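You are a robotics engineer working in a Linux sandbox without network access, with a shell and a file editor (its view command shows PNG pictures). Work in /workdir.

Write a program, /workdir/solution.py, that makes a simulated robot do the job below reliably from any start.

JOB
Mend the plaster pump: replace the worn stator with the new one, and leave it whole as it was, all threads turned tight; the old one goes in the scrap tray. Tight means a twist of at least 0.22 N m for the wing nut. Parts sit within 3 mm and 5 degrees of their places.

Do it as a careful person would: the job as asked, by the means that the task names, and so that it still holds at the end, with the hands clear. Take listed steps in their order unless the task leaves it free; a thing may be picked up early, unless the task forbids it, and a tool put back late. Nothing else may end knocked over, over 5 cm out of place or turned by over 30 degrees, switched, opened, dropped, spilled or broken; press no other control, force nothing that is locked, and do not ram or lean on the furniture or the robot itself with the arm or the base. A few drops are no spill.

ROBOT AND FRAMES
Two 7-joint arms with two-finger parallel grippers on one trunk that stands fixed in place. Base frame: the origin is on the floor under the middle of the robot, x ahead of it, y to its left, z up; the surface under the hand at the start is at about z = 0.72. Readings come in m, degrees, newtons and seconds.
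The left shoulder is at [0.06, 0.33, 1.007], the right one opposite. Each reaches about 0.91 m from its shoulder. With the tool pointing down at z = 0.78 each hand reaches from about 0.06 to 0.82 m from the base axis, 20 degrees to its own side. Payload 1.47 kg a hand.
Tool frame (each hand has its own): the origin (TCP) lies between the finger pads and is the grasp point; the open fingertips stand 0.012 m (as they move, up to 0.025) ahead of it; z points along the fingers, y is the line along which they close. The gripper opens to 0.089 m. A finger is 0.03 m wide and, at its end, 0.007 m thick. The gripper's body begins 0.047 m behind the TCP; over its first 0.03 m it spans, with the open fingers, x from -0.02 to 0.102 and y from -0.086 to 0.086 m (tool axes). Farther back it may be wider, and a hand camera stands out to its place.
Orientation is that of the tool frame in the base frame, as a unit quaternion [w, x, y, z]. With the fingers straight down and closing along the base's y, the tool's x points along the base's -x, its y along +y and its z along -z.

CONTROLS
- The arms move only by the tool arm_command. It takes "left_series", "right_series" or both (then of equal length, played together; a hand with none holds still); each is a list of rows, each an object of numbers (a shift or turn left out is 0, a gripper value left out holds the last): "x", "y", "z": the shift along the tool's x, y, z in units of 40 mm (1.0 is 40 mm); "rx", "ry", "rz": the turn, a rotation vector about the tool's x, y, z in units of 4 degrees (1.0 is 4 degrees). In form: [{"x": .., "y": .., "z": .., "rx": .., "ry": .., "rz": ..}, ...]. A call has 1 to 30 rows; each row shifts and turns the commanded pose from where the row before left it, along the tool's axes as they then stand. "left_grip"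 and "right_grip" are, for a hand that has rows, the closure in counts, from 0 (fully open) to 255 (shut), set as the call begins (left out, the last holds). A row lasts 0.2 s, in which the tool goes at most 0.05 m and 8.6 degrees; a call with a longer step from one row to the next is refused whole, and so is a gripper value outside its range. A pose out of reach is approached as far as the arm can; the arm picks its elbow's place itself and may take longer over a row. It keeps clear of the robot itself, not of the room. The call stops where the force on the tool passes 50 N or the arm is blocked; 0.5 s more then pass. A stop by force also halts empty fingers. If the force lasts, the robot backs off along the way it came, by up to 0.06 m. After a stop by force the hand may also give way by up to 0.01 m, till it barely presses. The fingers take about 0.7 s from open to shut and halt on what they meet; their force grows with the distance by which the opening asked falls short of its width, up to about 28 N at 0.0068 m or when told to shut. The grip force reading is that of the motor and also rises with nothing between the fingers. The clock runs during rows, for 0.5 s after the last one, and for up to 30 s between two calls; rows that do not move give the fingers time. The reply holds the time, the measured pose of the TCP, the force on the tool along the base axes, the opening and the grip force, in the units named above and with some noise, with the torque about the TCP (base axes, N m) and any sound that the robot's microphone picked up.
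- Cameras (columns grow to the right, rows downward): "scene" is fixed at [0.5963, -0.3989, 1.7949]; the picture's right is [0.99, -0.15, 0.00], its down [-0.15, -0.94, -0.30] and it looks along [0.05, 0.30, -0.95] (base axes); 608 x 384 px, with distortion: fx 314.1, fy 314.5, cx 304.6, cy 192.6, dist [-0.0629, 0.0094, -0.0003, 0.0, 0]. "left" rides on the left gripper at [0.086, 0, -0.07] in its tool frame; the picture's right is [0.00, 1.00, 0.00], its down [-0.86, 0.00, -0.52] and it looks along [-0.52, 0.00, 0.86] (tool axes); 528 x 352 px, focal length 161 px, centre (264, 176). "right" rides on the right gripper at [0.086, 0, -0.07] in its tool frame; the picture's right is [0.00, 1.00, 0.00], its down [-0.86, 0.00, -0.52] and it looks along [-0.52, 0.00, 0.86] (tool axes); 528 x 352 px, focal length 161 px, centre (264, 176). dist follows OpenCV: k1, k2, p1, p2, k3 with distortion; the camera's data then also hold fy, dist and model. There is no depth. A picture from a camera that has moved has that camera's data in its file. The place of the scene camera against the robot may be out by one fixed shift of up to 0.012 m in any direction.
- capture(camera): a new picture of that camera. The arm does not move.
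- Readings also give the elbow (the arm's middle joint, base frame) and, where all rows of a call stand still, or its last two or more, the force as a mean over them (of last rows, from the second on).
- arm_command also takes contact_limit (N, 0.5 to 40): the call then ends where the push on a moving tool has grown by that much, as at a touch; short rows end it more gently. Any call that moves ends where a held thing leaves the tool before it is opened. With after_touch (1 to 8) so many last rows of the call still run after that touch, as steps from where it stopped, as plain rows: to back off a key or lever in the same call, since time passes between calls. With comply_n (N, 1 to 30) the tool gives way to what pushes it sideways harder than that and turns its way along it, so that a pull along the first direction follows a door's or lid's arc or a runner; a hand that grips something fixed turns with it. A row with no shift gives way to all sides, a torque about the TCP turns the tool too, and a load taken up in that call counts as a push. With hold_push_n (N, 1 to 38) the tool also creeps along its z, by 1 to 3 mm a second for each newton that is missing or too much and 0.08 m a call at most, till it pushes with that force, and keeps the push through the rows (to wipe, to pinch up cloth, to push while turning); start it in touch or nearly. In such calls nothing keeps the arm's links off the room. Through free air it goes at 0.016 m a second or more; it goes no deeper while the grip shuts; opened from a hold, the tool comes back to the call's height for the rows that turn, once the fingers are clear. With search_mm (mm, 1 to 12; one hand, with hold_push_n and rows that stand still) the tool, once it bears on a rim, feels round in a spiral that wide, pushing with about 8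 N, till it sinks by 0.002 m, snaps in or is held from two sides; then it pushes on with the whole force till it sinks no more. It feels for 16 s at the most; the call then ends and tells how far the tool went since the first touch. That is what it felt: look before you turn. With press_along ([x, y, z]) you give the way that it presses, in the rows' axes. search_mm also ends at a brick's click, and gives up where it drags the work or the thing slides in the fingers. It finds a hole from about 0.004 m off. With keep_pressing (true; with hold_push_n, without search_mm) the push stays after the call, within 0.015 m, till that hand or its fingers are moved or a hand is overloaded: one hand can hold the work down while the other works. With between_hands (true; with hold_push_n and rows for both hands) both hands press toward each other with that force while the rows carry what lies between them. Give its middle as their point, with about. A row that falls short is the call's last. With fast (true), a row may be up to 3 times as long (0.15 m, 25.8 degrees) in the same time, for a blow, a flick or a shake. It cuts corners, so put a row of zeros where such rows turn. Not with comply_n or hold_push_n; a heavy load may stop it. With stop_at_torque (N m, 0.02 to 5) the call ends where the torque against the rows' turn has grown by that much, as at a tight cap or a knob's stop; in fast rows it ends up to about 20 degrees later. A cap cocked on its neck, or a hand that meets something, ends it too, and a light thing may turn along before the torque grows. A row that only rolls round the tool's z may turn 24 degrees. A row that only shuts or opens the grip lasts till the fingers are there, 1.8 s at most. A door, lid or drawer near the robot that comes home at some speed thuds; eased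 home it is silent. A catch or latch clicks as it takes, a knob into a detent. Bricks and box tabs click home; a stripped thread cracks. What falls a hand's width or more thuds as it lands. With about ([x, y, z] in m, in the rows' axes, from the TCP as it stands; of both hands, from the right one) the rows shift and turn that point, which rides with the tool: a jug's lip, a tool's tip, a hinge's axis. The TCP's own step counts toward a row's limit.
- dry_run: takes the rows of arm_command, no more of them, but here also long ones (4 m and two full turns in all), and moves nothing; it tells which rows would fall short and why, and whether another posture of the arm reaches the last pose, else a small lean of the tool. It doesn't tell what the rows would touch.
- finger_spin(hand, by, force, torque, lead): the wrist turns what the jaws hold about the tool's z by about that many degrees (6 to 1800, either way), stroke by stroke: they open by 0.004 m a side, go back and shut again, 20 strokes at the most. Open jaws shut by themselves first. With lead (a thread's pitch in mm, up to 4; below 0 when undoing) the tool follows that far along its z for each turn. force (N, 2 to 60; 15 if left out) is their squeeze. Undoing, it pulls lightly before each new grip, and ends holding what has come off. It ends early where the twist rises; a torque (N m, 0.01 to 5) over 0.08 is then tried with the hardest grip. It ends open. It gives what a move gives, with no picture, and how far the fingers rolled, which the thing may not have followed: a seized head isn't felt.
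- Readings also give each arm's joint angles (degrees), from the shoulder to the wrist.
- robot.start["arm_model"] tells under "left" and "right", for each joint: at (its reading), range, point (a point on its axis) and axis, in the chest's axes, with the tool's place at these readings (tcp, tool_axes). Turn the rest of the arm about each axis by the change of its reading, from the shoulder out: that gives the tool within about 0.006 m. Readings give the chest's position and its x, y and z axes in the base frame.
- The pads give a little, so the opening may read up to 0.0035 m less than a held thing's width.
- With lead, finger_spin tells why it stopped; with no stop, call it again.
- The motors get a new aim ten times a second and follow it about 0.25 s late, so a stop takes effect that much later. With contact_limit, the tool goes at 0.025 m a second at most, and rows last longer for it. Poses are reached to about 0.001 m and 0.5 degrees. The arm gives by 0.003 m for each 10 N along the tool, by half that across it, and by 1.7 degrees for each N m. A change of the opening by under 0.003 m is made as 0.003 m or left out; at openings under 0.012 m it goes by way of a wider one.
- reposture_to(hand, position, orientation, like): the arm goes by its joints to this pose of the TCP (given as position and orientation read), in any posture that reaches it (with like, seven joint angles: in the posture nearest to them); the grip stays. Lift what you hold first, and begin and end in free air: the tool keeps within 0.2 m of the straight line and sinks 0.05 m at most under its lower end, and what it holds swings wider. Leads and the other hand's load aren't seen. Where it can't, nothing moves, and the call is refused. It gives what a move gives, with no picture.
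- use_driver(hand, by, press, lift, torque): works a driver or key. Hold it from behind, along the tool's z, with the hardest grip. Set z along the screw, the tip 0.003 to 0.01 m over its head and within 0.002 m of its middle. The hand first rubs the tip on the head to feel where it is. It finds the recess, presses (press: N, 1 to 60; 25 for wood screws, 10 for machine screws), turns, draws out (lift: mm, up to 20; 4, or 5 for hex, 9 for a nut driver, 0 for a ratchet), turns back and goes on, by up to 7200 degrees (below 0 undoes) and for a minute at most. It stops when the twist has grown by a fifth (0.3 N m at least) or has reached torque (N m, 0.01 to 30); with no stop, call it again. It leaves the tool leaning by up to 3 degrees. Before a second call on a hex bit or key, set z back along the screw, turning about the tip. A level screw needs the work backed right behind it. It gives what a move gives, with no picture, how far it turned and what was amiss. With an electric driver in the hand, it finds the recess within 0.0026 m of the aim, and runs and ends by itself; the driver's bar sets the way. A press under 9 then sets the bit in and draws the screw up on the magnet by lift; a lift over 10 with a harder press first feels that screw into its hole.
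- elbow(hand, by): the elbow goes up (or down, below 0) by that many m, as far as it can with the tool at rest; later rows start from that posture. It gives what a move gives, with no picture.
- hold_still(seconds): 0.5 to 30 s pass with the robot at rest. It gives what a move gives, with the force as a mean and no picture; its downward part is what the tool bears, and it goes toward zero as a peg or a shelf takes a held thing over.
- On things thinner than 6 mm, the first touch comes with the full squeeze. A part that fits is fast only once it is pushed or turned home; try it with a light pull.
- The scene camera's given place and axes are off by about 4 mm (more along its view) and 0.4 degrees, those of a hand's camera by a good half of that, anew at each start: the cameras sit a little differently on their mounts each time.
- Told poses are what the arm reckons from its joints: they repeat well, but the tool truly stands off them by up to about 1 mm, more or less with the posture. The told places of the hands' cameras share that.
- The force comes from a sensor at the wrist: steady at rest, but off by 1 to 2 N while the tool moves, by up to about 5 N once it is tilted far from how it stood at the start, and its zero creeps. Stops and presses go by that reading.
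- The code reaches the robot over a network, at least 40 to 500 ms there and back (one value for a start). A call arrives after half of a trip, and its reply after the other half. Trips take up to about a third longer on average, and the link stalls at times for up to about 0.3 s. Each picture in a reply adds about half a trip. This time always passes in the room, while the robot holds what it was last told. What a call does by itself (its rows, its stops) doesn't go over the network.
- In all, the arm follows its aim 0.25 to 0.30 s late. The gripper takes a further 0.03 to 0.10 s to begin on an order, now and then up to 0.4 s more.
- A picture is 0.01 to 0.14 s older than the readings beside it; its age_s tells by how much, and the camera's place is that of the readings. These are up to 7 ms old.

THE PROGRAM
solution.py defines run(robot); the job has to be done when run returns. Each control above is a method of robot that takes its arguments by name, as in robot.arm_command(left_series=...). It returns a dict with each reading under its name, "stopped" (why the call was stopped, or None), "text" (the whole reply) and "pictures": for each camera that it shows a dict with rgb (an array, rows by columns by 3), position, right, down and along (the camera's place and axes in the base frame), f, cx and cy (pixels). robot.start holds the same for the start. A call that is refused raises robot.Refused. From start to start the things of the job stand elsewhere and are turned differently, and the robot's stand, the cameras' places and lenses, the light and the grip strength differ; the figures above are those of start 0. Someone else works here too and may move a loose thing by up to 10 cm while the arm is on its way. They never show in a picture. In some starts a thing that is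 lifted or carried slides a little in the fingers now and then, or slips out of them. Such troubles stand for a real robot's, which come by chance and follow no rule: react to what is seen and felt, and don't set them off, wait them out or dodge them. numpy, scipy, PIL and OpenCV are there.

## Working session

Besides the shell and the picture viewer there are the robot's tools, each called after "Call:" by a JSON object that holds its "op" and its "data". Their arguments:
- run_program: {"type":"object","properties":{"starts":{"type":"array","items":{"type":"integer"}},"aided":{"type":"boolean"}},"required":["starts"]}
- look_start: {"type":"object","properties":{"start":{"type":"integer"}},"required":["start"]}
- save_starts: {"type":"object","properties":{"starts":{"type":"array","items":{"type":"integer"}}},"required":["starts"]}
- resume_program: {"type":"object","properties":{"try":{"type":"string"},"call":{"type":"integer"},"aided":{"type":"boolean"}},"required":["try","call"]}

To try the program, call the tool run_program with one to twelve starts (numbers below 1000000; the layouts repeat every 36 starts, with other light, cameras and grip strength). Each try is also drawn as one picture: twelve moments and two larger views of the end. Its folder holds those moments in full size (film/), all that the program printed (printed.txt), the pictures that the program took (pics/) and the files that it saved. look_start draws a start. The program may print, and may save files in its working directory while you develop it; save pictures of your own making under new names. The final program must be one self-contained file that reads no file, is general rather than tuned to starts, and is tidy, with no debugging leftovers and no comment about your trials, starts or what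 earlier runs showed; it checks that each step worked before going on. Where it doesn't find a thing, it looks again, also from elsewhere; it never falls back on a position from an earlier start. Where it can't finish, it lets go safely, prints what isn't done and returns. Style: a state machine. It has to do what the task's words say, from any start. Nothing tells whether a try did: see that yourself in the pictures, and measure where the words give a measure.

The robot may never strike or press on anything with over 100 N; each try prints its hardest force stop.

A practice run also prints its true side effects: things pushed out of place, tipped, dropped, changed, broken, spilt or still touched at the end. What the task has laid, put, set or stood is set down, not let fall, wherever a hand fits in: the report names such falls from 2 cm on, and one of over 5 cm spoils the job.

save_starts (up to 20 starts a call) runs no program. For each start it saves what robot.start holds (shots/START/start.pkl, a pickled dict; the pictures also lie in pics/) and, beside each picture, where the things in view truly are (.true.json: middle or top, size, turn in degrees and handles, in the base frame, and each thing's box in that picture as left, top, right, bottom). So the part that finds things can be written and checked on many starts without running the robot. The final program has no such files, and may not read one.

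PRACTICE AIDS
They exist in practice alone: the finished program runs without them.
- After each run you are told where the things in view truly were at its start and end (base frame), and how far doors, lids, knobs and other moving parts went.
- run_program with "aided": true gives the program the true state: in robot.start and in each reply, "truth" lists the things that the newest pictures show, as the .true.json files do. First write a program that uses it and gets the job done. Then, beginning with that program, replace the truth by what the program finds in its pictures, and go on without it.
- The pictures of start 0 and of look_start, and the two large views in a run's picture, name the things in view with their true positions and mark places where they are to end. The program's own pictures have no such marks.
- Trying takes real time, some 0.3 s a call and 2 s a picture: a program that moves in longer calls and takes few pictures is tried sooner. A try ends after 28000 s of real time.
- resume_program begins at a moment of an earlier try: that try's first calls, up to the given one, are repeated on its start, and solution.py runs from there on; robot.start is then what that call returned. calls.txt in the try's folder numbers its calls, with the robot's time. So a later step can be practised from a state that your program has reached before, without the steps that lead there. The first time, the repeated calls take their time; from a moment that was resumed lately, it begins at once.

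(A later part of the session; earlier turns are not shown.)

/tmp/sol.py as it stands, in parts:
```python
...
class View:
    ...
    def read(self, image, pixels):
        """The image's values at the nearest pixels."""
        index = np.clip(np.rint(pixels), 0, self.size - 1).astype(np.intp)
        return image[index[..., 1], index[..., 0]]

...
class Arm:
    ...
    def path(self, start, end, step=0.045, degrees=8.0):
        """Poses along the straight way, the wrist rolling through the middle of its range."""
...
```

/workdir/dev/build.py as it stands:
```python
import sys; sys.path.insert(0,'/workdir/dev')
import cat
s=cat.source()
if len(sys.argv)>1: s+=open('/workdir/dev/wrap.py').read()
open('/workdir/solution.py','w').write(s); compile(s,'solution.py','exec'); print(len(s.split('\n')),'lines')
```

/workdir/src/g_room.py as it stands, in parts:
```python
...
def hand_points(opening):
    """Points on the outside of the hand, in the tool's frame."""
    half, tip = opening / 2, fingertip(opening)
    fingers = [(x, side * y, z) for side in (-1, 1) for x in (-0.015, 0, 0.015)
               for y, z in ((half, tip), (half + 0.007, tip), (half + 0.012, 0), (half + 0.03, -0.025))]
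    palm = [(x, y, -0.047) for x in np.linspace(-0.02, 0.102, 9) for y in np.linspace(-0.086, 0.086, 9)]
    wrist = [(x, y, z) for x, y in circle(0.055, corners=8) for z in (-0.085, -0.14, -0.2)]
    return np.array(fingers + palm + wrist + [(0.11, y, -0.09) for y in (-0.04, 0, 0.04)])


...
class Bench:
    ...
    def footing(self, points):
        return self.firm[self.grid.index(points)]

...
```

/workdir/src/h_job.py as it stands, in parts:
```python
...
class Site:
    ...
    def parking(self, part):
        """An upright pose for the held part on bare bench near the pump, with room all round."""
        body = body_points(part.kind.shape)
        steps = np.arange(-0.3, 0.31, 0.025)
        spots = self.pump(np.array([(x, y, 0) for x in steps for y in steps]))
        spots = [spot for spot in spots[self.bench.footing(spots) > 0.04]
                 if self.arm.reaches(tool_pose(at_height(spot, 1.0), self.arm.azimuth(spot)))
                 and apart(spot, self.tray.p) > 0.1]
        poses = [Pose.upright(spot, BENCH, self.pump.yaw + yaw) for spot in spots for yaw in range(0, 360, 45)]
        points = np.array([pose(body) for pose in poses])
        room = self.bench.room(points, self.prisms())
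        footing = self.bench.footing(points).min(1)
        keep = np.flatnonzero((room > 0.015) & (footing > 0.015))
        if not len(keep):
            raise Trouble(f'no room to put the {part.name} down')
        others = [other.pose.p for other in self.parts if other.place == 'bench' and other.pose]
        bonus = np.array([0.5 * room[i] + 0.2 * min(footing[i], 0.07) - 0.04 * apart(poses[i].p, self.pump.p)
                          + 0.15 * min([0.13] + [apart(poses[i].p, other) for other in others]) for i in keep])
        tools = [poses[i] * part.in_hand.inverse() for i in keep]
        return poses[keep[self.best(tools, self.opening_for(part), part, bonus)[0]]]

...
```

View /tmp/a.png

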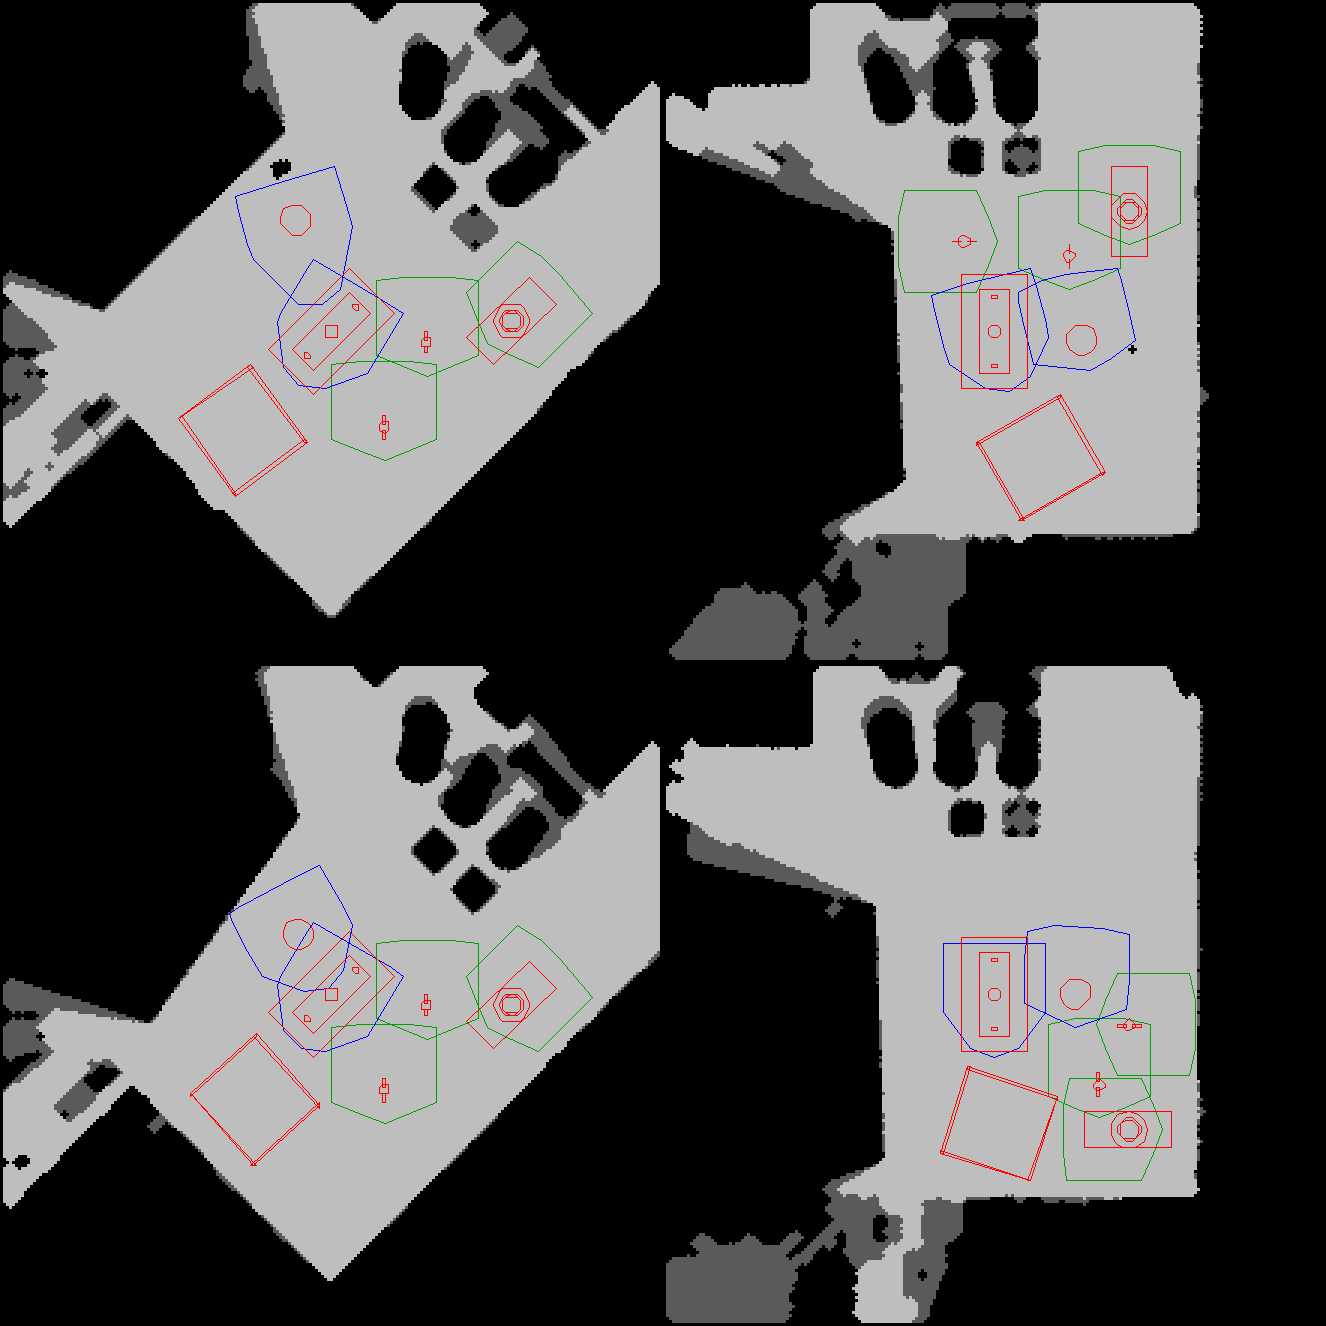

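```bash
cd /workdir; cat > dev/sub.py <<'E'
def sub(f,a,b):
    f='/workdir/src/'+f
    s=open(f).read(); assert s.count(a)==1,(f,a,s.count(a)); open(f,'w').write(s.replace(a,b))
E
python3 - <<'E'
import sys; sys.path.insert(0,'/workdir/dev')
from sub import sub
sub('h_job.py',"0.2 * min(footing[i], 0.07) - 0.04 * apart","0.2 * min(footing[i], 0.09) - 0.08 * apart")
sub('h_job.py',"min([0.13] +","min([0.09] +")
sub('g_room.py',"(-0.085, -0.14, -0.2)","(-0.08, -0.14, -0.2)")
E
python3 dev/t_room.py | grep -v yaw; python3 dev/build.py dev
```

```text
1 wing nut room 0.016 [ 0.05  -0.125  0.   ] 0.3s
1 wing nut room 0.016 [-0.05  -0.125  0.   ] 0.3s
1 flange room 0.019 [ 0.15  -0.175  0.   ] 0.2s
worn stator room 0.021 lean 15 roll -41
new stator room 0.040 lean 30 roll 4
seat room 0.012 14.999999999999979
2 wing nut room 0.016 [ 0.1   -0.125  0.   ] 0.3s
2 wing nut room 0.016 [0.15 0.   0.  ] 0.3s
2 flange room 0.019 [ 0.2 -0.2  0. ] 0.2s
worn stator room 0.021 lean 15 roll -1
new stator room 0.034 lean 0 roll 15
seat room 0.009 15.000000000000004
6 wing nut room 0.016 [ 0.05  -0.125  0.   ] 0.3s
6 wing nut room 0.016 [-0.05  -0.125  0.   ] 0.3s
6 flange room 0.019 [ 0.15  -0.175  0.   ] 0.2s
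worn stator room 0.021 lean 15 roll -38
new stator room 0.033 lean 15 roll 18
seat room 0.020 15.000000000000007
23 wing nut room 0.016 [-0.1  -0.15  0.  ] 0.2s
23 wing nut room 0.016 [-0.05  -0.225  0.   ] 0.2s
23 flange room 0.019 [-0.175 -0.225  0.   ] 0.2s
worn stator room 0.021 lean 15 roll -3
new stator room 0.038 lean 0 roll 7
seat room 0.009 -4.9682480351975755e-15
1335 lines
```

Call:
{"op": "run_program", "data": {"starts": [0,1,2,23], "aided": true}}

```text
start 0: the program ran to its end; ended at 604 s after 285 calls; force stops 1, the hardest at 50 N; side effects: worm stator is still touched; picture: runs/017_start0/film.png
truly, at the start (base frame, m): new stator middle [0.683, -0.327, 0.77], turned -128.0 degrees; outlet flange middle [0.658, -0.141, 0.869], turned -45.0 degrees; wing nut middle [0.617, -0.1, 0.867], turned -45.0 degrees; wing nut middle [0.699, -0.182, 0.867], turned -45.0 degrees; worn stator middle [0.658, -0.141, 0.796], turned -45.0 degrees; worm scrap top [0.427, -0.076, 0.724], turned -58.0 degrees
truly, at the end (base frame, m): new stator middle [0.67, -0.221, 0.917], turned -150.0 degrees; outlet flange middle [0.549, -0.359, 0.747], turned 136.0 degrees; wing nut middle [0.534, -0.231, 0.731], turned -45.0 degrees; wing nut middle [0.55, 0.0, 0.731], turned 45.0 degrees; worn stator middle [0.426, -0.077, 0.774], turned 30.0 degrees; worm scrap top [0.427, -0.076, 0.724], turned -58.0 degrees; socket cover middle [0.824, -0.371, 0.727], turned -45.0 degrees; switch rocker middle [0.888, -0.307, 0.727], turned -45.0 degrees; scrap tray middle [0.427, -0.076, 0.737], turned -58.0 degrees; wall box middle [0.895, -0.435, 0.743], turned -45.0 degrees; pump leaflet middle [0.939, 0.038, 0.853], turned -48.0 degrees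; wall box middle [0.967, -0.362, 0.743], turned -45.0 degrees; wall box middle [1.039, -0.29, 0.743], turned -45.0 degrees; caulking gun trigger middle [0.405, 0.616, 0.845], turned to -0.0 degrees (shut 0.0, open 24.0)
truly, parts that move: caulking gun trigger turns from 0 (shut) to 24 (open) degrees: -0 at the start, -0 to -0 on the way, -0 at the end
[141 t338] fit_stator: the part slipped out of the fingers
[172 t390] recover: the new stator is not to be found
[230 t492] fit_stator: the new stator does not stay in sight
[269 t581] fit_stator: the new stator does not go home
[273 t587] recover: the arm does not get there
[277 t593] recover: the arm does not get there
[281 t598] recover: the arm does not get there
[285 t604] recover: the arm does not get there
calls 285 pics 45 clock 603.9 real 1013

start 1: the program ran to its end; ended at 534 s after 243 calls; force stops 0; side effects: none; picture: runs/017_start1/film.png
truly, at the start (base frame, m): new stator middle [0.843, -0.153, 0.77], turned 152.0 degrees; outlet flange middle [0.658, -0.212, 0.869], turned -45.0 degrees; wing nut middle [0.617, -0.171, 0.867], turned -45.0 degrees; wing nut middle [0.699, -0.253, 0.867], turned -45.0 degrees; worn stator middle [0.658, -0.212, 0.796], turned -45.0 degrees; worm scrap top [0.496, -0.067, 0.724], turned -51.0 degrees; scrap tray middle [0.496, -0.067, 0.737], turned -51.0 degrees
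truly, at the end (base frame, m): new stator middle [0.657, -0.211, 0.796], turned 94.0 degrees; outlet flange middle [0.658, -0.211, 0.869], turned -45.0 degrees; wing nut middle [0.617, -0.171, 0.867], turned 106.0 degrees; wing nut middle [0.657, -0.337, 0.731], turned 26.0 degrees; worn stator middle [0.493, -0.064, 0.774], turned 30.0 degrees; worm scrap top [0.496, -0.067, 0.724], turned -51.0 degrees; caulking gun trigger middle [0.405, 0.545, 0.845], turned to -0.0 degrees (shut 0.0, open 24.0); caulking gun middle [0.465, 0.521, 0.846], turned -45.0 degrees
truly, parts that move: caulking gun trigger turns from 0 (shut) to 24 (open) degrees: -0 at the start, -0 to -0 on the way, -0 at the end
[229 t517] start_nut: the part slipped out of the fingers
[231 t519] start_nut: no way to reach the place of the wing nut
[233 t523] start_nut: no way to reach the place of the wing nut
[235 t525] start_nut: no way to reach the place of the wing nut
[237 t527] start_nut: no way to reach the place of the wing nut
[239 t530] start_nut: no way to reach the place of the wing nut
[241 t532] start_nut: no way to reach the place of the wing nut
[243 t534] start_nut: no way to reach the place of the wing nut
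calls 243 pics 21 clock 533.9 real 947

start 2: the program ran to its end; ended at 910 s after 406 calls; force stops 0; side effects: worm nut0 is still touched; picture: runs/017_start2/film.png
truly, at the start (base frame, m): new stator middle [0.501, 0.32, 0.77], turned 125.0 degrees; outlet flange middle [0.515, 0.465, 0.869], turned 0.0 degrees; wing nut middle [0.457, 0.465, 0.867], turned 0.0 degrees; wing nut middle [0.573, 0.465, 0.867], turned 0.0 degrees; worn stator middle [0.515, 0.465, 0.796], turned 0.0 degrees; worm scrap top [0.309, 0.39, 0.724], turned 30.0 degrees; pump leaflet middle [0.47, 0.717, 0.853], turned 3.0 degrees; scrap tray middle [0.309, 0.39, 0.737], turned 30.0 degrees
truly, at the end (base frame, m): new stator middle [0.515, 0.465, 0.796], turned 124.0 degrees; outlet flange middle [0.515, 0.465, 0.869], turned 0.0 degrees; wing nut middle [0.573, 0.465, 0.867], turned 75.0 degrees; worn stator middle [0.303, 0.389, 0.774], turned 0.0 degrees; worm scrap top [0.309, 0.39, 0.724], turned 30.0 degrees; scrap tray middle [0.309, 0.39, 0.737], turned 30.0 degrees; pump leaflet middle [0.47, 0.717, 0.853], turned 3.0 degrees; switch rocker middle [0.795, 0.51, 0.727], turned 0.0 degrees; socket cover middle [0.795, 0.42, 0.727], turned 0.0 degrees
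[280 t696] tighten: the nut does not get tight
[298 t726] tighten: the nut does not get tight
[316 t757] tighten: the nut does not get tight
[334 t788] tighten: the nut does not get tight
[352 t818] tighten: the nut does not get tight
[370 t848] tighten: the nut does not get tight
[388 t879] tighten: the nut does not get tight
[406 t910] tighten: the nut does not get tight
calls 406 pics 20 clock 909.6 real 1773

start 23: the program ran to its end; ended at 873 s after 408 calls; force stops 0; side effects: worm nut0 is still touched; picture: runs/017_start23/film.png
truly, at the start (base frame, m): new stator middle [0.667, 0.23, 0.77], turned -130.0 degrees; outlet flange middle [0.665, 0.365, 0.869], turned 0.0 degrees; wing nut middle [0.607, 0.365, 0.867], turned 0.0 degrees; wing nut middle [0.723, 0.365, 0.867], turned 0.0 degrees; worn stator middle [0.665, 0.365, 0.796], turned 0.0 degrees; worm scrap top [0.452, 0.355, 0.724], turned -19.0 degrees; scrap tray middle [0.452, 0.355, 0.737], turned -19.0 degrees
truly, at the end (base frame, m): new stator middle [0.665, 0.365, 0.796], turned -109.0 degrees; outlet flange middle [0.664, 0.365, 0.869], turned 0.0 degrees; wing nut middle [0.723, 0.365, 0.867], turned 78.0 degrees; worn stator middle [0.449, 0.353, 0.774], turned 0.0 degrees; worm scrap top [0.452, 0.355, 0.724], turned -19.0 degrees; scrap tray middle [0.452, 0.355, 0.737], turned -19.0 degrees; pump leaflet middle [0.598, 0.648, 0.853], turned 2.0 degrees; switch rocker middle [0.945, 0.41, 0.727], turned 0.0 degrees; socket cover middle [0.945, 0.32, 0.727], turned 0.0 degrees
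[283 t674] tighten: the nut does not get tight
[301 t703] tighten: the nut does not get tight
[318 t730] tighten: the nut does not get tight
[336 t758] tighten: the nut does not get tight
[354 t787] tighten: the nut does not get tight
[372 t816] tighten: the nut does not get tight
[390 t845] tighten: the nut does not get tight
[408 t873] tighten: the nut does not get tight
calls 408 pics 20 clock 872.9 real 1735
```

```bash
cd /workdir; awk '/^13[3-9] /,/^146 /' runs/017_start0/log.txt | cut -c1-330; echo ......; awk '/^22[3-9] /,/^231 /' runs/017_start1/log.txt | cut -c1-330
```

```text
133 t326 fit_stator/pick/close_in/hover_over/travel/align r1 [0.6839, -0.329, 0.8645] h-14.5 l0 F [1.0, -0.5, 0.7] T0.02 o0.0888 J [11, 36, -14, 84, 10, 60, 9]  
134 fit_stator/pick/close_in/hover_over/look PIC
135 t328 fit_stator/pick/close_in/hover_over/align r1 [0.683, -0.3276, 0.8648] h-14.5 l0 F [0.7, -0.7, 0.6] T0.02 o0.0888 J [11, 36, -14, 85, 10, 60, 9]  
136 t328 fit_stator/pick/close_in/hover_over/align r1 [0.683, -0.3286, 0.8647] h-14.5 l0 F [0.5, -0.5, 0.1] T0.01 o0.0888 J [11, 36, -14, 85, 9, 60, 9]  
137 t332 fit_stator/pick/close_in r12 [0.683, -0.3287, 0.8047] h-14.5 l0 F [0.9, -0.4, 0.4] T0.02 o0.0888 J [11, 41, -13, 87, 10, 53, 8]  
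138 t334 fit_stator/pick/take/jaws r2 [0.6829, -0.3286, 0.805] h-14.4 l0 F [1.0, 1.3, 0.7] T0.01 o0.0497 J [10, 41, -13, 88, 10, 53, 8]  
      # {'new s': [([0.683, -0.328, 0.77], -128.0, 0)]}
139 t335 fit_stator r3 [0.6833, -0.3287, 0.8349] h-14.4 l0 F [0.9, -0.3, -3.7] T0.02 o0.0497 J [11, 38, -14, 86, 10, 57, 9]  
      # {'new s': [([0.683, -0.328, 0.8], -128.0, 0)]}
140 fit_stator/over_seat/measure_load/look PIC
141 t338 fit_stator/over_seat/travel r16 [0.6681, -0.2272, 0.9796] h1.9 l0 F [0.6, -0.4, 0.6] T0.02 o0.0000 J [16, 30, -9, 75, 5, 75, 5] stopped in row 10 (right hand): the held thing left the tool; the commanded pose is now the measured one ['heard: thud, thud']
      # {'new s': [([0.579, -0.494, 0.748], -45.0, 86)], 'outle': [([0.549, -0.359, 0.747], 136.0, 0)]}
!!! fit_stator: the part slipped out of the fingers
142 t340 recover/jaws r2 [0.6682, -0.2269, 0.9799] h1.9 l0 F [0.4, -0.1, 0.6] T0.02 o0.0888 J [16, 30, -9, 75, 5, 75, 5]  
      # {'new s': [([0.681, -0.587, 0.745], -44.0, 90)]}
143 recover/find/lookouts/look PIC
      # {'new s': [([0.675, -0.581, 0.745], -45.0, 90)]}
144 t342 recover/find/lookouts/travel r5 [0.6682, -0.2264, 0.9495] h9.8 l0 F [0.6, -0.2, 0.6] T0.02 o0.0888 J [16, 30, -8, 79, 4, 71, -2]  
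      # {'new s': [([0.677, -0.583, 0.745], -46.0, 89)]}
145 t343 recover/find/lookouts/travel/align r1 [0.6682, -0.2265, 0.9497] h9.8 l0 F [0.6, -0.5, 0.6] T0.01 o0.0888 J [16, 30, -8, 79, 4, 71, -2]  
146 t344 recover/find/lookouts/travel/align r1 [0.668, -0.2275, 0.9494] h9.8 l0 F [0.9, -0.8, 0.9] T0.01 o0.0888 J [15, 30, -8, 79, 4, 72, -3]  
......
223 start_nut/pick/close_in/hover_over/look PIC
224 t507 start_nut/pick/close_in/hover_over/align r1 [0.6402, -0.3702, 0.8176] h-0.1 l0 F [-0.1, 0.5, -0.3] T-0.01 o0.0504 J [23, 36, -32, 99, 23, 52, -18]  
225 t508 start_nut/pick/close_in/hover_over/align r1 [0.6412, -0.371, 0.8186] h-0.1 l0 F [0.0, 0.3, -0.3] T-0.01 o0.0504 J [23, 36, -32, 99, 23, 52, -18]  
226 t512 start_nut/pick/close_in r13 [0.6412, -0.3712, 0.7578] h-0.1 l0 F [0.0, 0.5, -0.2] T-0.01 o0.0504 J [22, 42, -30, 100, 28, 46, -22]  
227 t513 start_nut/pick/take/jaws r2 [0.6413, -0.3713, 0.7579] h-0.1 l0 F [0.0, 0.5, -0.2] T-0.02 o0.0045 J [22, 42, -30, 100, 28, 46, -22]  
      # {'wing ': [([0.617, -0.171, 0.867], 106.0, 0), ([0.64, -0.371, 0.732], 0.0, 0)]}
228 t514 start_nut r3 [0.6409, -0.3717, 0.7882] h-0.1 l0 F [-0.2, 0.5, -0.9] T-0.02 o0.0045 J [23, 39, -31, 100, 26, 49, -20]  
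      # {'wing ': [([0.617, -0.171, 0.867], 106.0, 0), ([0.64, -0.371, 0.762], 0.0, 0)]}
229 t517 start_nut/travel r21 [0.6658, -0.3207, 0.9274] h41.2 l0 F [0.2, 0.1, -0.3] T-0.01 o0.0000 J [22, 31, -28, 85, 15, 68, -49] stopped in row 12 (right hand): the held thing left the tool; the commanded pose is now the measured one ['heard: thud']
      # {'wing ': [([0.617, -0.171, 0.867], 106.0, 0), ([0.657, -0.337, 0.731], 26.0, 0)]}
!!! start_nut: the part slipped out of the fingers
230 t519 recover/jaws r2 [0.6659, -0.3205, 0.9273] h41.2 l0 F [-0.2, 0.6, -0.3] T-0.01 o0.0888 J [22, 31, -28, 85, 15, 68, -49]  
231 recover/find/lookouts/look PIC
```

```bash
cd /workdir; awk '/^22[3-9] /,/^275 /' runs/017_start2/log.txt | sed 's/J \[[^]]*\]//' | cut -c1-250
```

```text
223 t521 start_nut/pick/close_in/hover_over/align r1 [0.666, 0.5137, 0.8182] h90.2 l0 F [0.0, 0.2, 0.1] T0.04 o0.0504   
224 t525 start_nut/pick/close_in r13 [0.6659, 0.514, 0.7584] h90.2 l0 F [0.1, 0.1, 0.4] T0.04 o0.0504   
225 t526 start_nut/pick/take/jaws r2 [0.6659, 0.5139, 0.7582] h90.2 l0 F [-0.1, 0.0, 0.1] T0.03 o0.0046   
      # {'wing ': [([0.457, 0.465, 0.867], 109.0, 0), ([0.666, 0.515, 0.732], 90.0, 0)]}
226 t528 start_nut r3 [0.666, 0.5144, 0.7884] h90.2 l0 F [-0.3, -0.1, 0.0] T0.03 o0.0046   
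      # {'wing ': [([0.457, 0.465, 0.867], 109.0, 0), ([0.666, 0.516, 0.761], 90.0, 0)]}
227 t531 start_nut/travel r12 [0.5735, 0.4645, 0.9274] h104.4 l0 F [-0.1, 0.1, -0.4] T0.03 o0.0046   
      # {'wing ': [([0.457, 0.465, 0.867], 109.0, 0), ([0.573, 0.466, 0.9], 104.0, 0)]}
228 t532 start_nut/travel/align r1 [0.5734, 0.4645, 0.9272] h104.4 l0 F [-0.1, 0.2, -0.2] T0.03 o0.0046   
229 t532 start_nut/travel/align r1 [0.573, 0.4639, 0.9272] h104.9 l0 F [0.2, 0.3, -0.5] T0.03 o0.0046   
      # {'wing ': [([0.457, 0.465, 0.867], 109.0, 0), ([0.573, 0.465, 0.9], 105.0, 0)]}
230 t534 start_nut/feel r6 [0.5729, 0.4637, 0.9122] h104.8 l0 F [-0.2, 0.3, -0.2] T0.03 o0.0046   
      # {'wing ': [([0.457, 0.465, 0.867], 109.0, 0), ([0.573, 0.464, 0.885], 105.0, 0)]}
231 t553 start_nut/wiggle_in r3 [0.5735, 0.4642, 0.902] h105.1 l0 F [-1.9, 0.9, 7.2] T0.04 o0.0046   ['the left tool went since the first touch: [0.0002, 0.0004, -0.0002]']
      # {'wing ': [([0.457, 0.465, 0.867], 109.0, 0), ([0.573, 0.465, 0.875], 105.0, 0)]}
232 t558 start_nut/roll r23 [0.5728, 0.4654, 0.9013] h-74.7 l0 F [0.7, 4.0, 7.1] T0.07 o0.0046   
      # {'wing ': [([0.457, 0.465, 0.867], 109.0, 0), ([0.573, 0.465, 0.874], -75.0, 0)]}
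233 t559 start_nut/feel r4 [0.5728, 0.4655, 0.9014] h-74.9 l0 F [0.7, 0.3, 0.5] T0.04 o0.0046  stopped in row 4 (left hand): the force on the tool changed by as much as was asked; the commanded pose now lies on the row's line, as far along as the too
234 t560 start_nut r1 [0.5728, 0.4655, 0.9014] h-74.9 l0 F [-0.6, 0.4, 2.5] T0.05 o0.0046   
235 t562 start_nut/jaws r2 [0.5725, 0.4656, 0.9009] h-74.8 l0 F [0.1, 0.2, 0.2] T0.04 o0.0504   
236 t563 start_nut/align r1 [0.5732, 0.4643, 0.901] h-74.8 l0 F [-0.1, 0.3, 0.0] T0.04 o0.0504   
237 t564 start_nut/align r1 [0.5726, 0.4631, 0.9008] h-75.5 l0 F [0.0, 0.2, 0.0] T0.04 o0.0504   
238 t566 start_nut/screw/roll r11 [0.5726, 0.4635, 0.9005] h104.6 l0 F [-0.1, 0.3, -0.2] T0.03 o0.0504   
239 t570 start_nut/screw/roll r11 [0.5725, 0.4658, 0.9004] h-75.6 l0 F [0.1, 3.3, 0.3] T0.07 o0.0046   
      # {'wing ': [([0.457, 0.465, 0.867], 109.0, 0), ([0.573, 0.465, 0.874], 105.0, 0)]}
240 t574 start_nut/screw/roll r11 [0.5728, 0.4636, 0.9002] h104.7 l0 F [0.2, 0.2, 0.2] T0.04 o0.0504   
241 t577 start_nut/screw/roll r11 [0.5727, 0.4657, 0.8998] h-75.5 l0 F [1.0, 3.4, 0.2] T0.07 o0.0046   
      # {'wing ': [([0.457, 0.465, 0.867], 109.0, 0), ([0.573, 0.465, 0.873], -75.0, 0)]}
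242 t581 start_nut/screw/roll r11 [0.5722, 0.4638, 0.8995] h105.0 l0 F [-0.1, 0.5, -0.2] T0.03 o0.0504   
243 t584 start_nut/screw/roll r11 [0.573, 0.4648, 0.8993] h-75.6 l0 F [1.8, 2.9, 0.0] T0.07 o0.0046   
      # {'wing ': [([0.457, 0.465, 0.867], 109.0, 0), ([0.573, 0.465, 0.873], 105.0, 0)]}
244 t588 start_nut/screw/roll r11 [0.5728, 0.4635, 0.8991] h104.5 l0 F [0.1, 0.3, 0.2] T0.04 o0.0500   
245 t591 start_nut/screw/roll r11 [0.5727, 0.4655, 0.8984] h-75.7 l0 F [-0.4, 3.3, 0.0] T0.08 o0.0046   
      # {'wing ': [([0.457, 0.465, 0.867], 109.0, 0), ([0.573, 0.465, 0.872], -75.0, 0)]}
246 t595 start_nut/screw/roll r11 [0.5722, 0.463, 0.8981] h104.7 l0 F [-0.1, 0.3, 0.1] T0.04 o0.0511   
      # {'wing ': [([0.457, 0.465, 0.867], 109.0, 0), ([0.573, 0.465, 0.872], -76.0, 0)]}
247 t598 start_nut/screw/roll r11 [0.5727, 0.4655, 0.8982] h-75.5 l0 F [-0.3, 3.1, 0.1] T0.08 o0.0046   
      # {'wing ': [([0.457, 0.465, 0.867], 109.0, 0), ([0.573, 0.465, 0.871], 105.0, 0)]}
248 t602 start_nut/screw/roll r11 [0.5723, 0.4634, 0.8975] h104.7 l0 F [0.0, 0.3, -0.1] T0.04 o0.0504   
249 t606 start_nut/screw/roll r11 [0.5726, 0.4653, 0.8973] h-75.6 l0 F [0.4, 3.1, 0.0] T0.07 o0.0046   
      # {'wing ': [([0.457, 0.465, 0.867], 109.0, 0), ([0.573, 0.465, 0.871], -75.0, 0)]}
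250 t609 start_nut/screw/roll r11 [0.5725, 0.463, 0.897] h104.7 l0 F [-0.2, 0.3, -0.1] T0.04 o0.0504   
251 t612 start_nut/screw/roll r11 [0.5726, 0.4659, 0.8968] h-75.5 l0 F [0.1, 3.7, -0.1] T0.08 o0.0046   
      # {'wing ': [([0.457, 0.465, 0.867], 109.0, 0), ([0.573, 0.465, 0.87], 105.0, 0)]}
252 t616 start_nut/screw/roll r11 [0.5728, 0.4641, 0.8967] h104.8 l0 F [0.2, 0.7, 0.4] T0.03 o0.0504   
253 t620 start_nut/screw/roll r11 [0.5726, 0.4653, 0.8958] h-75.5 l0 F [0.1, 4.4, 0.1] T0.08 o0.0046   
      # {'wing ': [([0.457, 0.465, 0.867], 109.0, 0), ([0.573, 0.465, 0.869], -75.0, 0)]}
254 t623 start_nut/screw/roll r11 [0.5724, 0.4641, 0.8957] h104.8 l0 F [0.2, 0.2, -0.1] T0.03 o0.0504   
255 t626 start_nut/screw/roll r11 [0.5727, 0.4659, 0.8957] h-75.6 l0 F [0.2, 3.2, 0.2] T0.07 o0.0046   
      # {'wing ': [([0.457, 0.465, 0.867], 109.0, 0), ([0.573, 0.465, 0.869], 105.0, 0)]}
256 t630 start_nut/screw/roll r11 [0.5725, 0.4638, 0.8953] h104.5 l0 F [0.1, -0.1, 0.1] T0.03 o0.0500   
257 t636 start_nut/screw/roll r26 [0.5727, 0.4657, 0.8956] h-75.5 l0 F [-2.1, 3.6, 1.9] T0.08 o0.0046   
      # {'wing ': [([0.457, 0.465, 0.867], 109.0, 0), ([0.573, 0.465, 0.868], -75.0, 0)]}
258 t640 start_nut/screw/roll r11 [0.572, 0.4636, 0.8947] h104.7 l0 F [-0.2, 0.7, -0.1] T0.04 o0.0508   
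259 t647 start_nut/screw/roll r26 [0.5726, 0.4656, 0.8944] h-75.4 l0 F [-0.6, 3.6, 0.4] T0.08 o0.0046   
      # {'wing ': [([0.457, 0.465, 0.867], 109.0, 0), ([0.573, 0.465, 0.868], 105.0, 0)]}
260 t650 start_nut/screw/roll r11 [0.573, 0.4635, 0.8949] h104.9 l0 F [0.1, -0.1, 0.0] T0.05 o0.0508   
261 t654 start_nut/screw/roll r26 [0.5729, 0.4636, 0.894] h74.7 l0 F [0.0, 0.0, 0.1] T-0.05 o0.0046  stopped in row 8 (left hand): the torque grew by the amount asked; the commanded pose is now the measured one 
      # {'wing ': [([0.457, 0.465, 0.867], 109.0, 0), ([0.573, 0.465, 0.867], 75.0, 0)]}
262 t655 start_nut/jaws r2 [0.5729, 0.4637, 0.894] h75.0 l0 F [-0.1, 0.3, 0.2] T0.05 o0.0508   
263 t656 start_nut r3 [0.5724, 0.4633, 0.934] h75.0 l0 F [0.1, 0.7, -0.1] T0.04 o0.0508   
264 t662 tighten/close_in/hover_over/travel r23 [0.4571, 0.4626, 0.954] h-70.9 l0 F [0.2, 0.7, 0.3] T0.04 o0.0508   
265 t662 tighten/close_in/hover_over/travel/align r1 [0.4572, 0.4626, 0.954] h-70.9 l0 F [-0.1, 0.5, 0.3] T0.04 o0.0508   
266 t663 tighten/close_in/hover_over/travel/align r1 [0.4566, 0.4638, 0.9539] h-71.4 l0 F [0.0, 0.3, 0.0] T0.05 o0.0508   
267 t667 tighten/close_in r13 [0.4565, 0.4637, 0.8938] h-71.4 l0 F [0.0, 0.1, 0.3] T0.04 o0.0508   
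268 t670 tighten/screw/roll r11 [0.457, 0.4642, 0.8938] h109.2 l0 F [-0.3, 0.6, 0.3] T0.04 o0.0508   
269 t677 tighten/screw/roll r28 [0.4567, 0.4639, 0.8938] h77.2 l0 F [0.6, 1.3, 0.1] T0.15 o0.0046  stopped in row 20 (left hand): the torque grew by the amount asked; the commanded pose is now the measured one 
      # {'wing ': [([0.457, 0.465, 0.867], 77.0, 0), ([0.573, 0.465, 0.867], 75.0, 0)]}
270 t679 tighten/screw/roll r28 [0.4567, 0.4639, 0.8938] h75.7 l0 F [-1.6, -0.2, 1.2] T-0.17 o0.0046  stopped in row 6 (left hand): the torque grew by the amount asked; the commanded pose is now the measured one 
      # {'wing ': [([0.457, 0.465, 0.867], 76.0, 0), ([0.573, 0.465, 0.867], 75.0, 0)]}
271 t680 tighten/screw/roll r28 [0.4567, 0.4639, 0.8938] h75.0 l0 F [0.1, 1.2, 0.3] T0.03 o0.0046  stopped in row 5 (left hand): the torque grew by the amount asked; the commanded pose is now the measured one 
      # {'wing ': [([0.457, 0.465, 0.867], 75.0, 0), ([0.573, 0.465, 0.867], 75.0, 0)]}
272 t682 tighten/screw/roll r28 [0.4567, 0.464, 0.8938] h73.9 l0 F [-1.7, -0.7, 1.6] T-0.16 o0.0046  stopped in row 6 (left hand): the torque grew by the amount asked; the commanded pose is now the measured one 
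      # {'wing ': [([0.457, 0.465, 0.867], 74.0, 0), ([0.573, 0.465, 0.867], 75.0, 0)]}
273 t684 tighten/screw/roll r28 [0.4567, 0.4639, 0.8938] h73.2 l0 F [0.7, 0.7, 0.3] T-0.14 o0.0046  stopped in row 5 (left hand): the torque grew by the amount asked; the commanded pose is now the measured one 
      # {'wing ': [([0.457, 0.465, 0.867], 73.0, 0), ([0.573, 0.465, 0.867], 75.0, 0)]}
274 t686 tighten/screw/roll r28 [0.4567, 0.464, 0.8938] h72.8 l0 F [-0.1, 0.2, 0.4] T0.02 o0.0046  stopped in row 5 (left hand): the torque grew by the amount asked; the commanded pose is now the measured one 
275 t687 tighten/screw/roll r28 [0.4566, 0.464, 0.8938] h71.4 l0 F [1.2, 1.8, 0.2] T-0.12 o0.0046  stopped in row 6 (left hand): the torque grew by the amount asked; the commanded pose is now the measured one 
```

View /workdir/runs/017_start0/film.png

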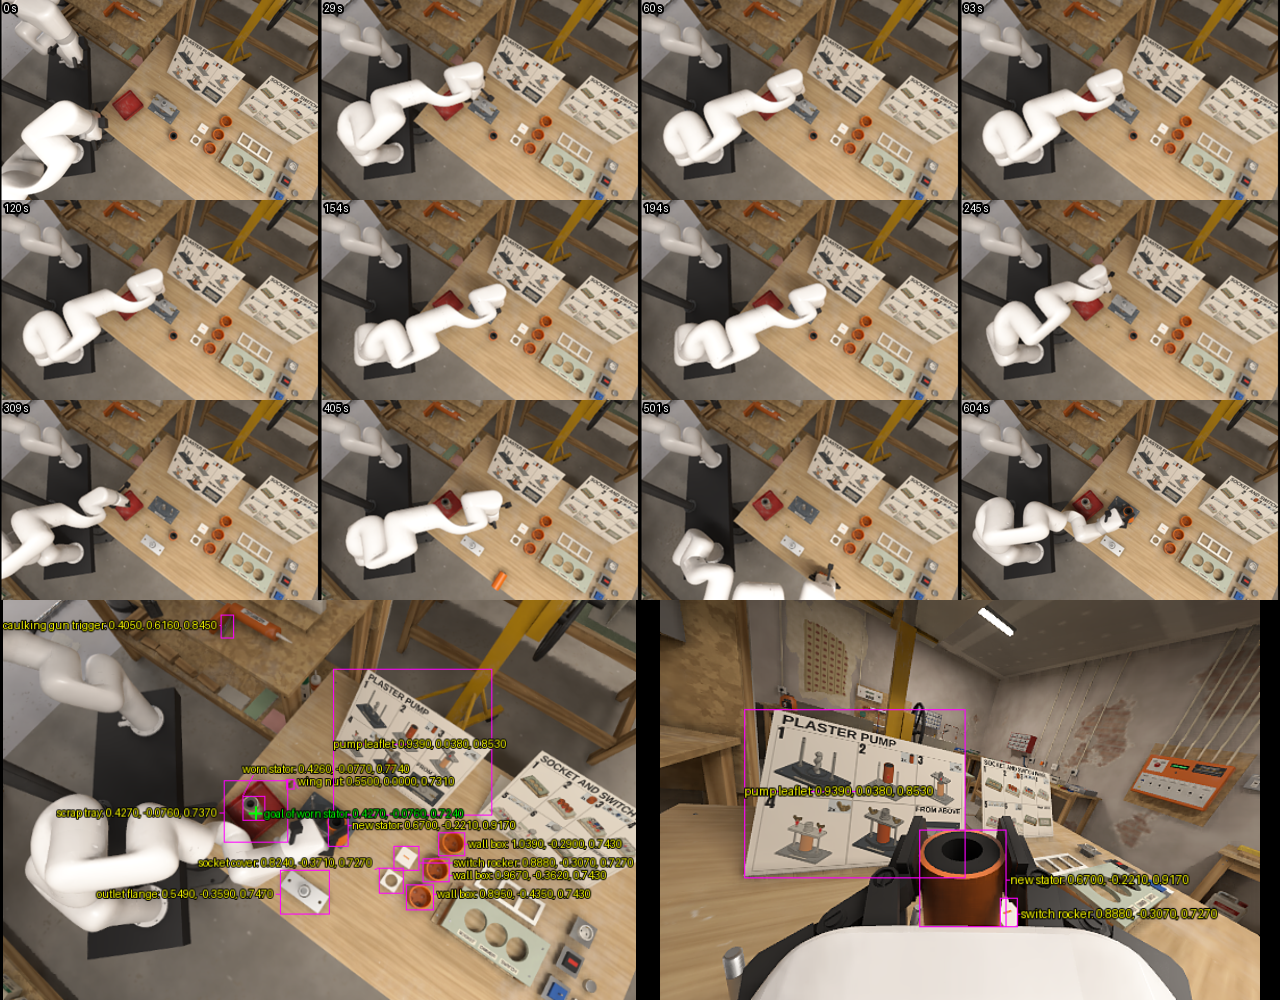

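```bash
cd /workdir; grep -v '^ ' runs/017_start2/log.txt | awk '$1>275' | grep screw | awk '{print $1,$8,$14}' | tr '\n' ';' | cut -c1-1500; echo; grep -v '^       \[' runs/009_start0/printed.txt | cut -c1-130 | tail -22;  grep -v '^       \[' runs/010_start0/printed.txt | cut -c1-130 | head -30
```

```text
276 h70.8 T-0.18;277 h70.3 T-0.20;278 h69.8 T-0.05;279 h68.7 T-0.14;280 h68.1 T-0.13;287 h67.0 T-0.09;288 h66.4 T-0.06;289 h65.9 T-0.17;290 h65.5 T0.07;291 h64.5 T-0.22;292 h64.1 T-0.18;293 h63.4 T-0.24;294 h63.2 T0.04;295 h62.7 T-0.03;296 h61.5 T-0.18;297 h61.1 T0.00;298 h60.4 T0.06;305 h59.5 T-0.05;306 h58.7 T0.02;307 h57.9 T-0.05;308 h57.2 T-0.02;309 h56.7 T0.07;310 h56.1 T0.05;311 h55.5 T-0.05;312 h55.0 T0.03;313 h54.5 T0.07;314 h54.3 T0.25;315 h54.0 T0.22;316 h54.0 T0.12;323 h53.9 T0.07;324 h53.6 T0.09;325 h53.4 T0.15;326 h53.2 T0.19;327 h53.1 T0.13;328 h52.8 T0.25;329 h52.7 T0.19;330 h52.6 T0.18;331 h52.5 T0.22;332 h52.5 T0.11;333 h52.2 T0.21;334 h52.1 T0.28;341 h52.1 T0.14;342 h52.1 T0.15;343 h52.0 T0.21;344 h52.0 T0.22;345 h51.8 T0.18;346 h51.5 T0.29;347 h51.6 T0.19;348 h51.3 T0.27;349 h51.4 T0.13;350 h51.2 T0.25;351 h51.1 T0.19;352 h51.0 T0.24;359 h50.9 T0.14;360 h50.9 T0.19;361 h50.8 T0.06;362 h50.6 T0.26;363 h50.6 T0.09;364 h50.4 T0.12;365 h50.3 T0.20;366 h50.3 T0.14;367 h50.2 T0.17;368 h49.9 T0.21;369 h49.7 T0.23;370 h49.8 T0.18;377 h49.7 T0.16;378 h49.6 T0.18;379 h49.4 T0.26;380 h49.5 T0.20;381 h49.3 T0.15;382 h49.4 T0.07;383 h49.2 T0.20;384 h49.0 T0.18;385 h49.0 T0.11;386 h48.9 T0.16;387 h48.8 T0.17;388 h48.7 T0.23;395 h48.7 T0.20;396 h48.7 T0.09;397 h48.4 T0.20;398 h48.4 T0.07;399 h48.2 T0.15;400 h48.2 T0.22;401 h48.0 T0.16;402 h48.0 T0.08;403 h47.6 T0.24;404 h47.8 T0.20;405 h47.6 T0.22;406 h47.6 T0.08;

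low t 92.0 p [0.5499, -0.1804, 0.7856] yaw -134.3 F [-1.6, 0.6, 14.3] T [0.95, -0.98, 0.18] open 0.0044 gf 26.7 J [3, 23, 14, 122,
touch t 93.7 p [0.5504, -0.1796, 0.7848] yaw -134.2 F [0.1, 0.6, 1.0] T [-0.01, -0.03, 0.02] open 0.0044 gf 26.4 J [3, 23, 14, 122
refused row 1 steps farther than a row can; nothing moved
refused row 1 steps farther than a row can; nothing moved
8 t 103.9 p [0.6956, -0.1828, 0.9577] yaw -44.3 F [0.0, 0.0, 0.3] T [-0.01, -0.02, 0.0] open 0.0508 gf 0.0 J [-8, 39, 32, 70, -19,
8 t 106.2 p [0.6961, -0.1829, 0.9572] yaw 135.3 F [0.7, 0.3, 0.6] T [-0.07, 0.08, 0.0] open 0.0508 gf 0.1 J [10, 35, 3, 70, -1, 71
now t 106.2 p [0.6961, -0.1829, 0.9572] yaw 135.3 F [0.7, 0.3, 0.6] T [-0.07, 0.08, 0.0] open 0.0508 gf 0.1 J [10, 35, 3, 70, -1, 
right hand would fall short: row 7, 8 (row 7: joint 7 at its end (1 is at the shoulder); short by 0.0 m and 20.0 degrees; another 
46.58679151535034
low t 90.4 p [0.5588, -0.2398, 0.7699] yaw -45.0 F [0.2, 0.7, -0.4] T [-0.1, 0.01, -0.01] open 0.0044 gf 25.8 J [-12, 27, 22, 120,
touch t 92.8 p [0.559, -0.2395, 0.7596] yaw -45.0 F [0.2, 0.7, 0.6] T [-0.11, 0.05, 0.0] open 0.0044 gf 26.1 J [-11, 28, 22, 119, 
turned 11 t 175.0 p [0.6995, -0.1835, 0.9032] yaw -45.0 F [2.1, -1.9, -3.7] T [-0.21, -0.14, -0.03] open 0.0044 gf 26.4 J [-2, 43,
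turned 12 t 181.1 p [0.6993, -0.183, 0.9074] yaw -44.9 F [1.5, -1.9, -0.7] T [-0.15, 0.0, 0.0] open 0.0044 gf 26.6 J [-2, 43, 24, 
lift t 182.8 p [0.6989, -0.182, 0.9273] yaw -45.0 F [0.4, 0.3, -0.3] T [-0.05, 0.04, 0.0] open 0.0044 gf 26.3 J [-2, 42, 24, 66, -
low t 186.9 p [0.6013, -0.2821, 0.7728] yaw -45.0 F [0.5, 0.2, 0.3] T [-0.03, 0.05, 0.01] open 0.0044 gf 25.9 J [-17, 32, 24, 111,
touch t 189.6 p [0.6014, -0.2819, 0.7595] yaw -45.0 F [0.0, -0.3, 0.4] T [0.02, 0.01, 0.01] open 0.0044 gf 26.7 J [-16, 34, 23, 11
170.39200162887573
```

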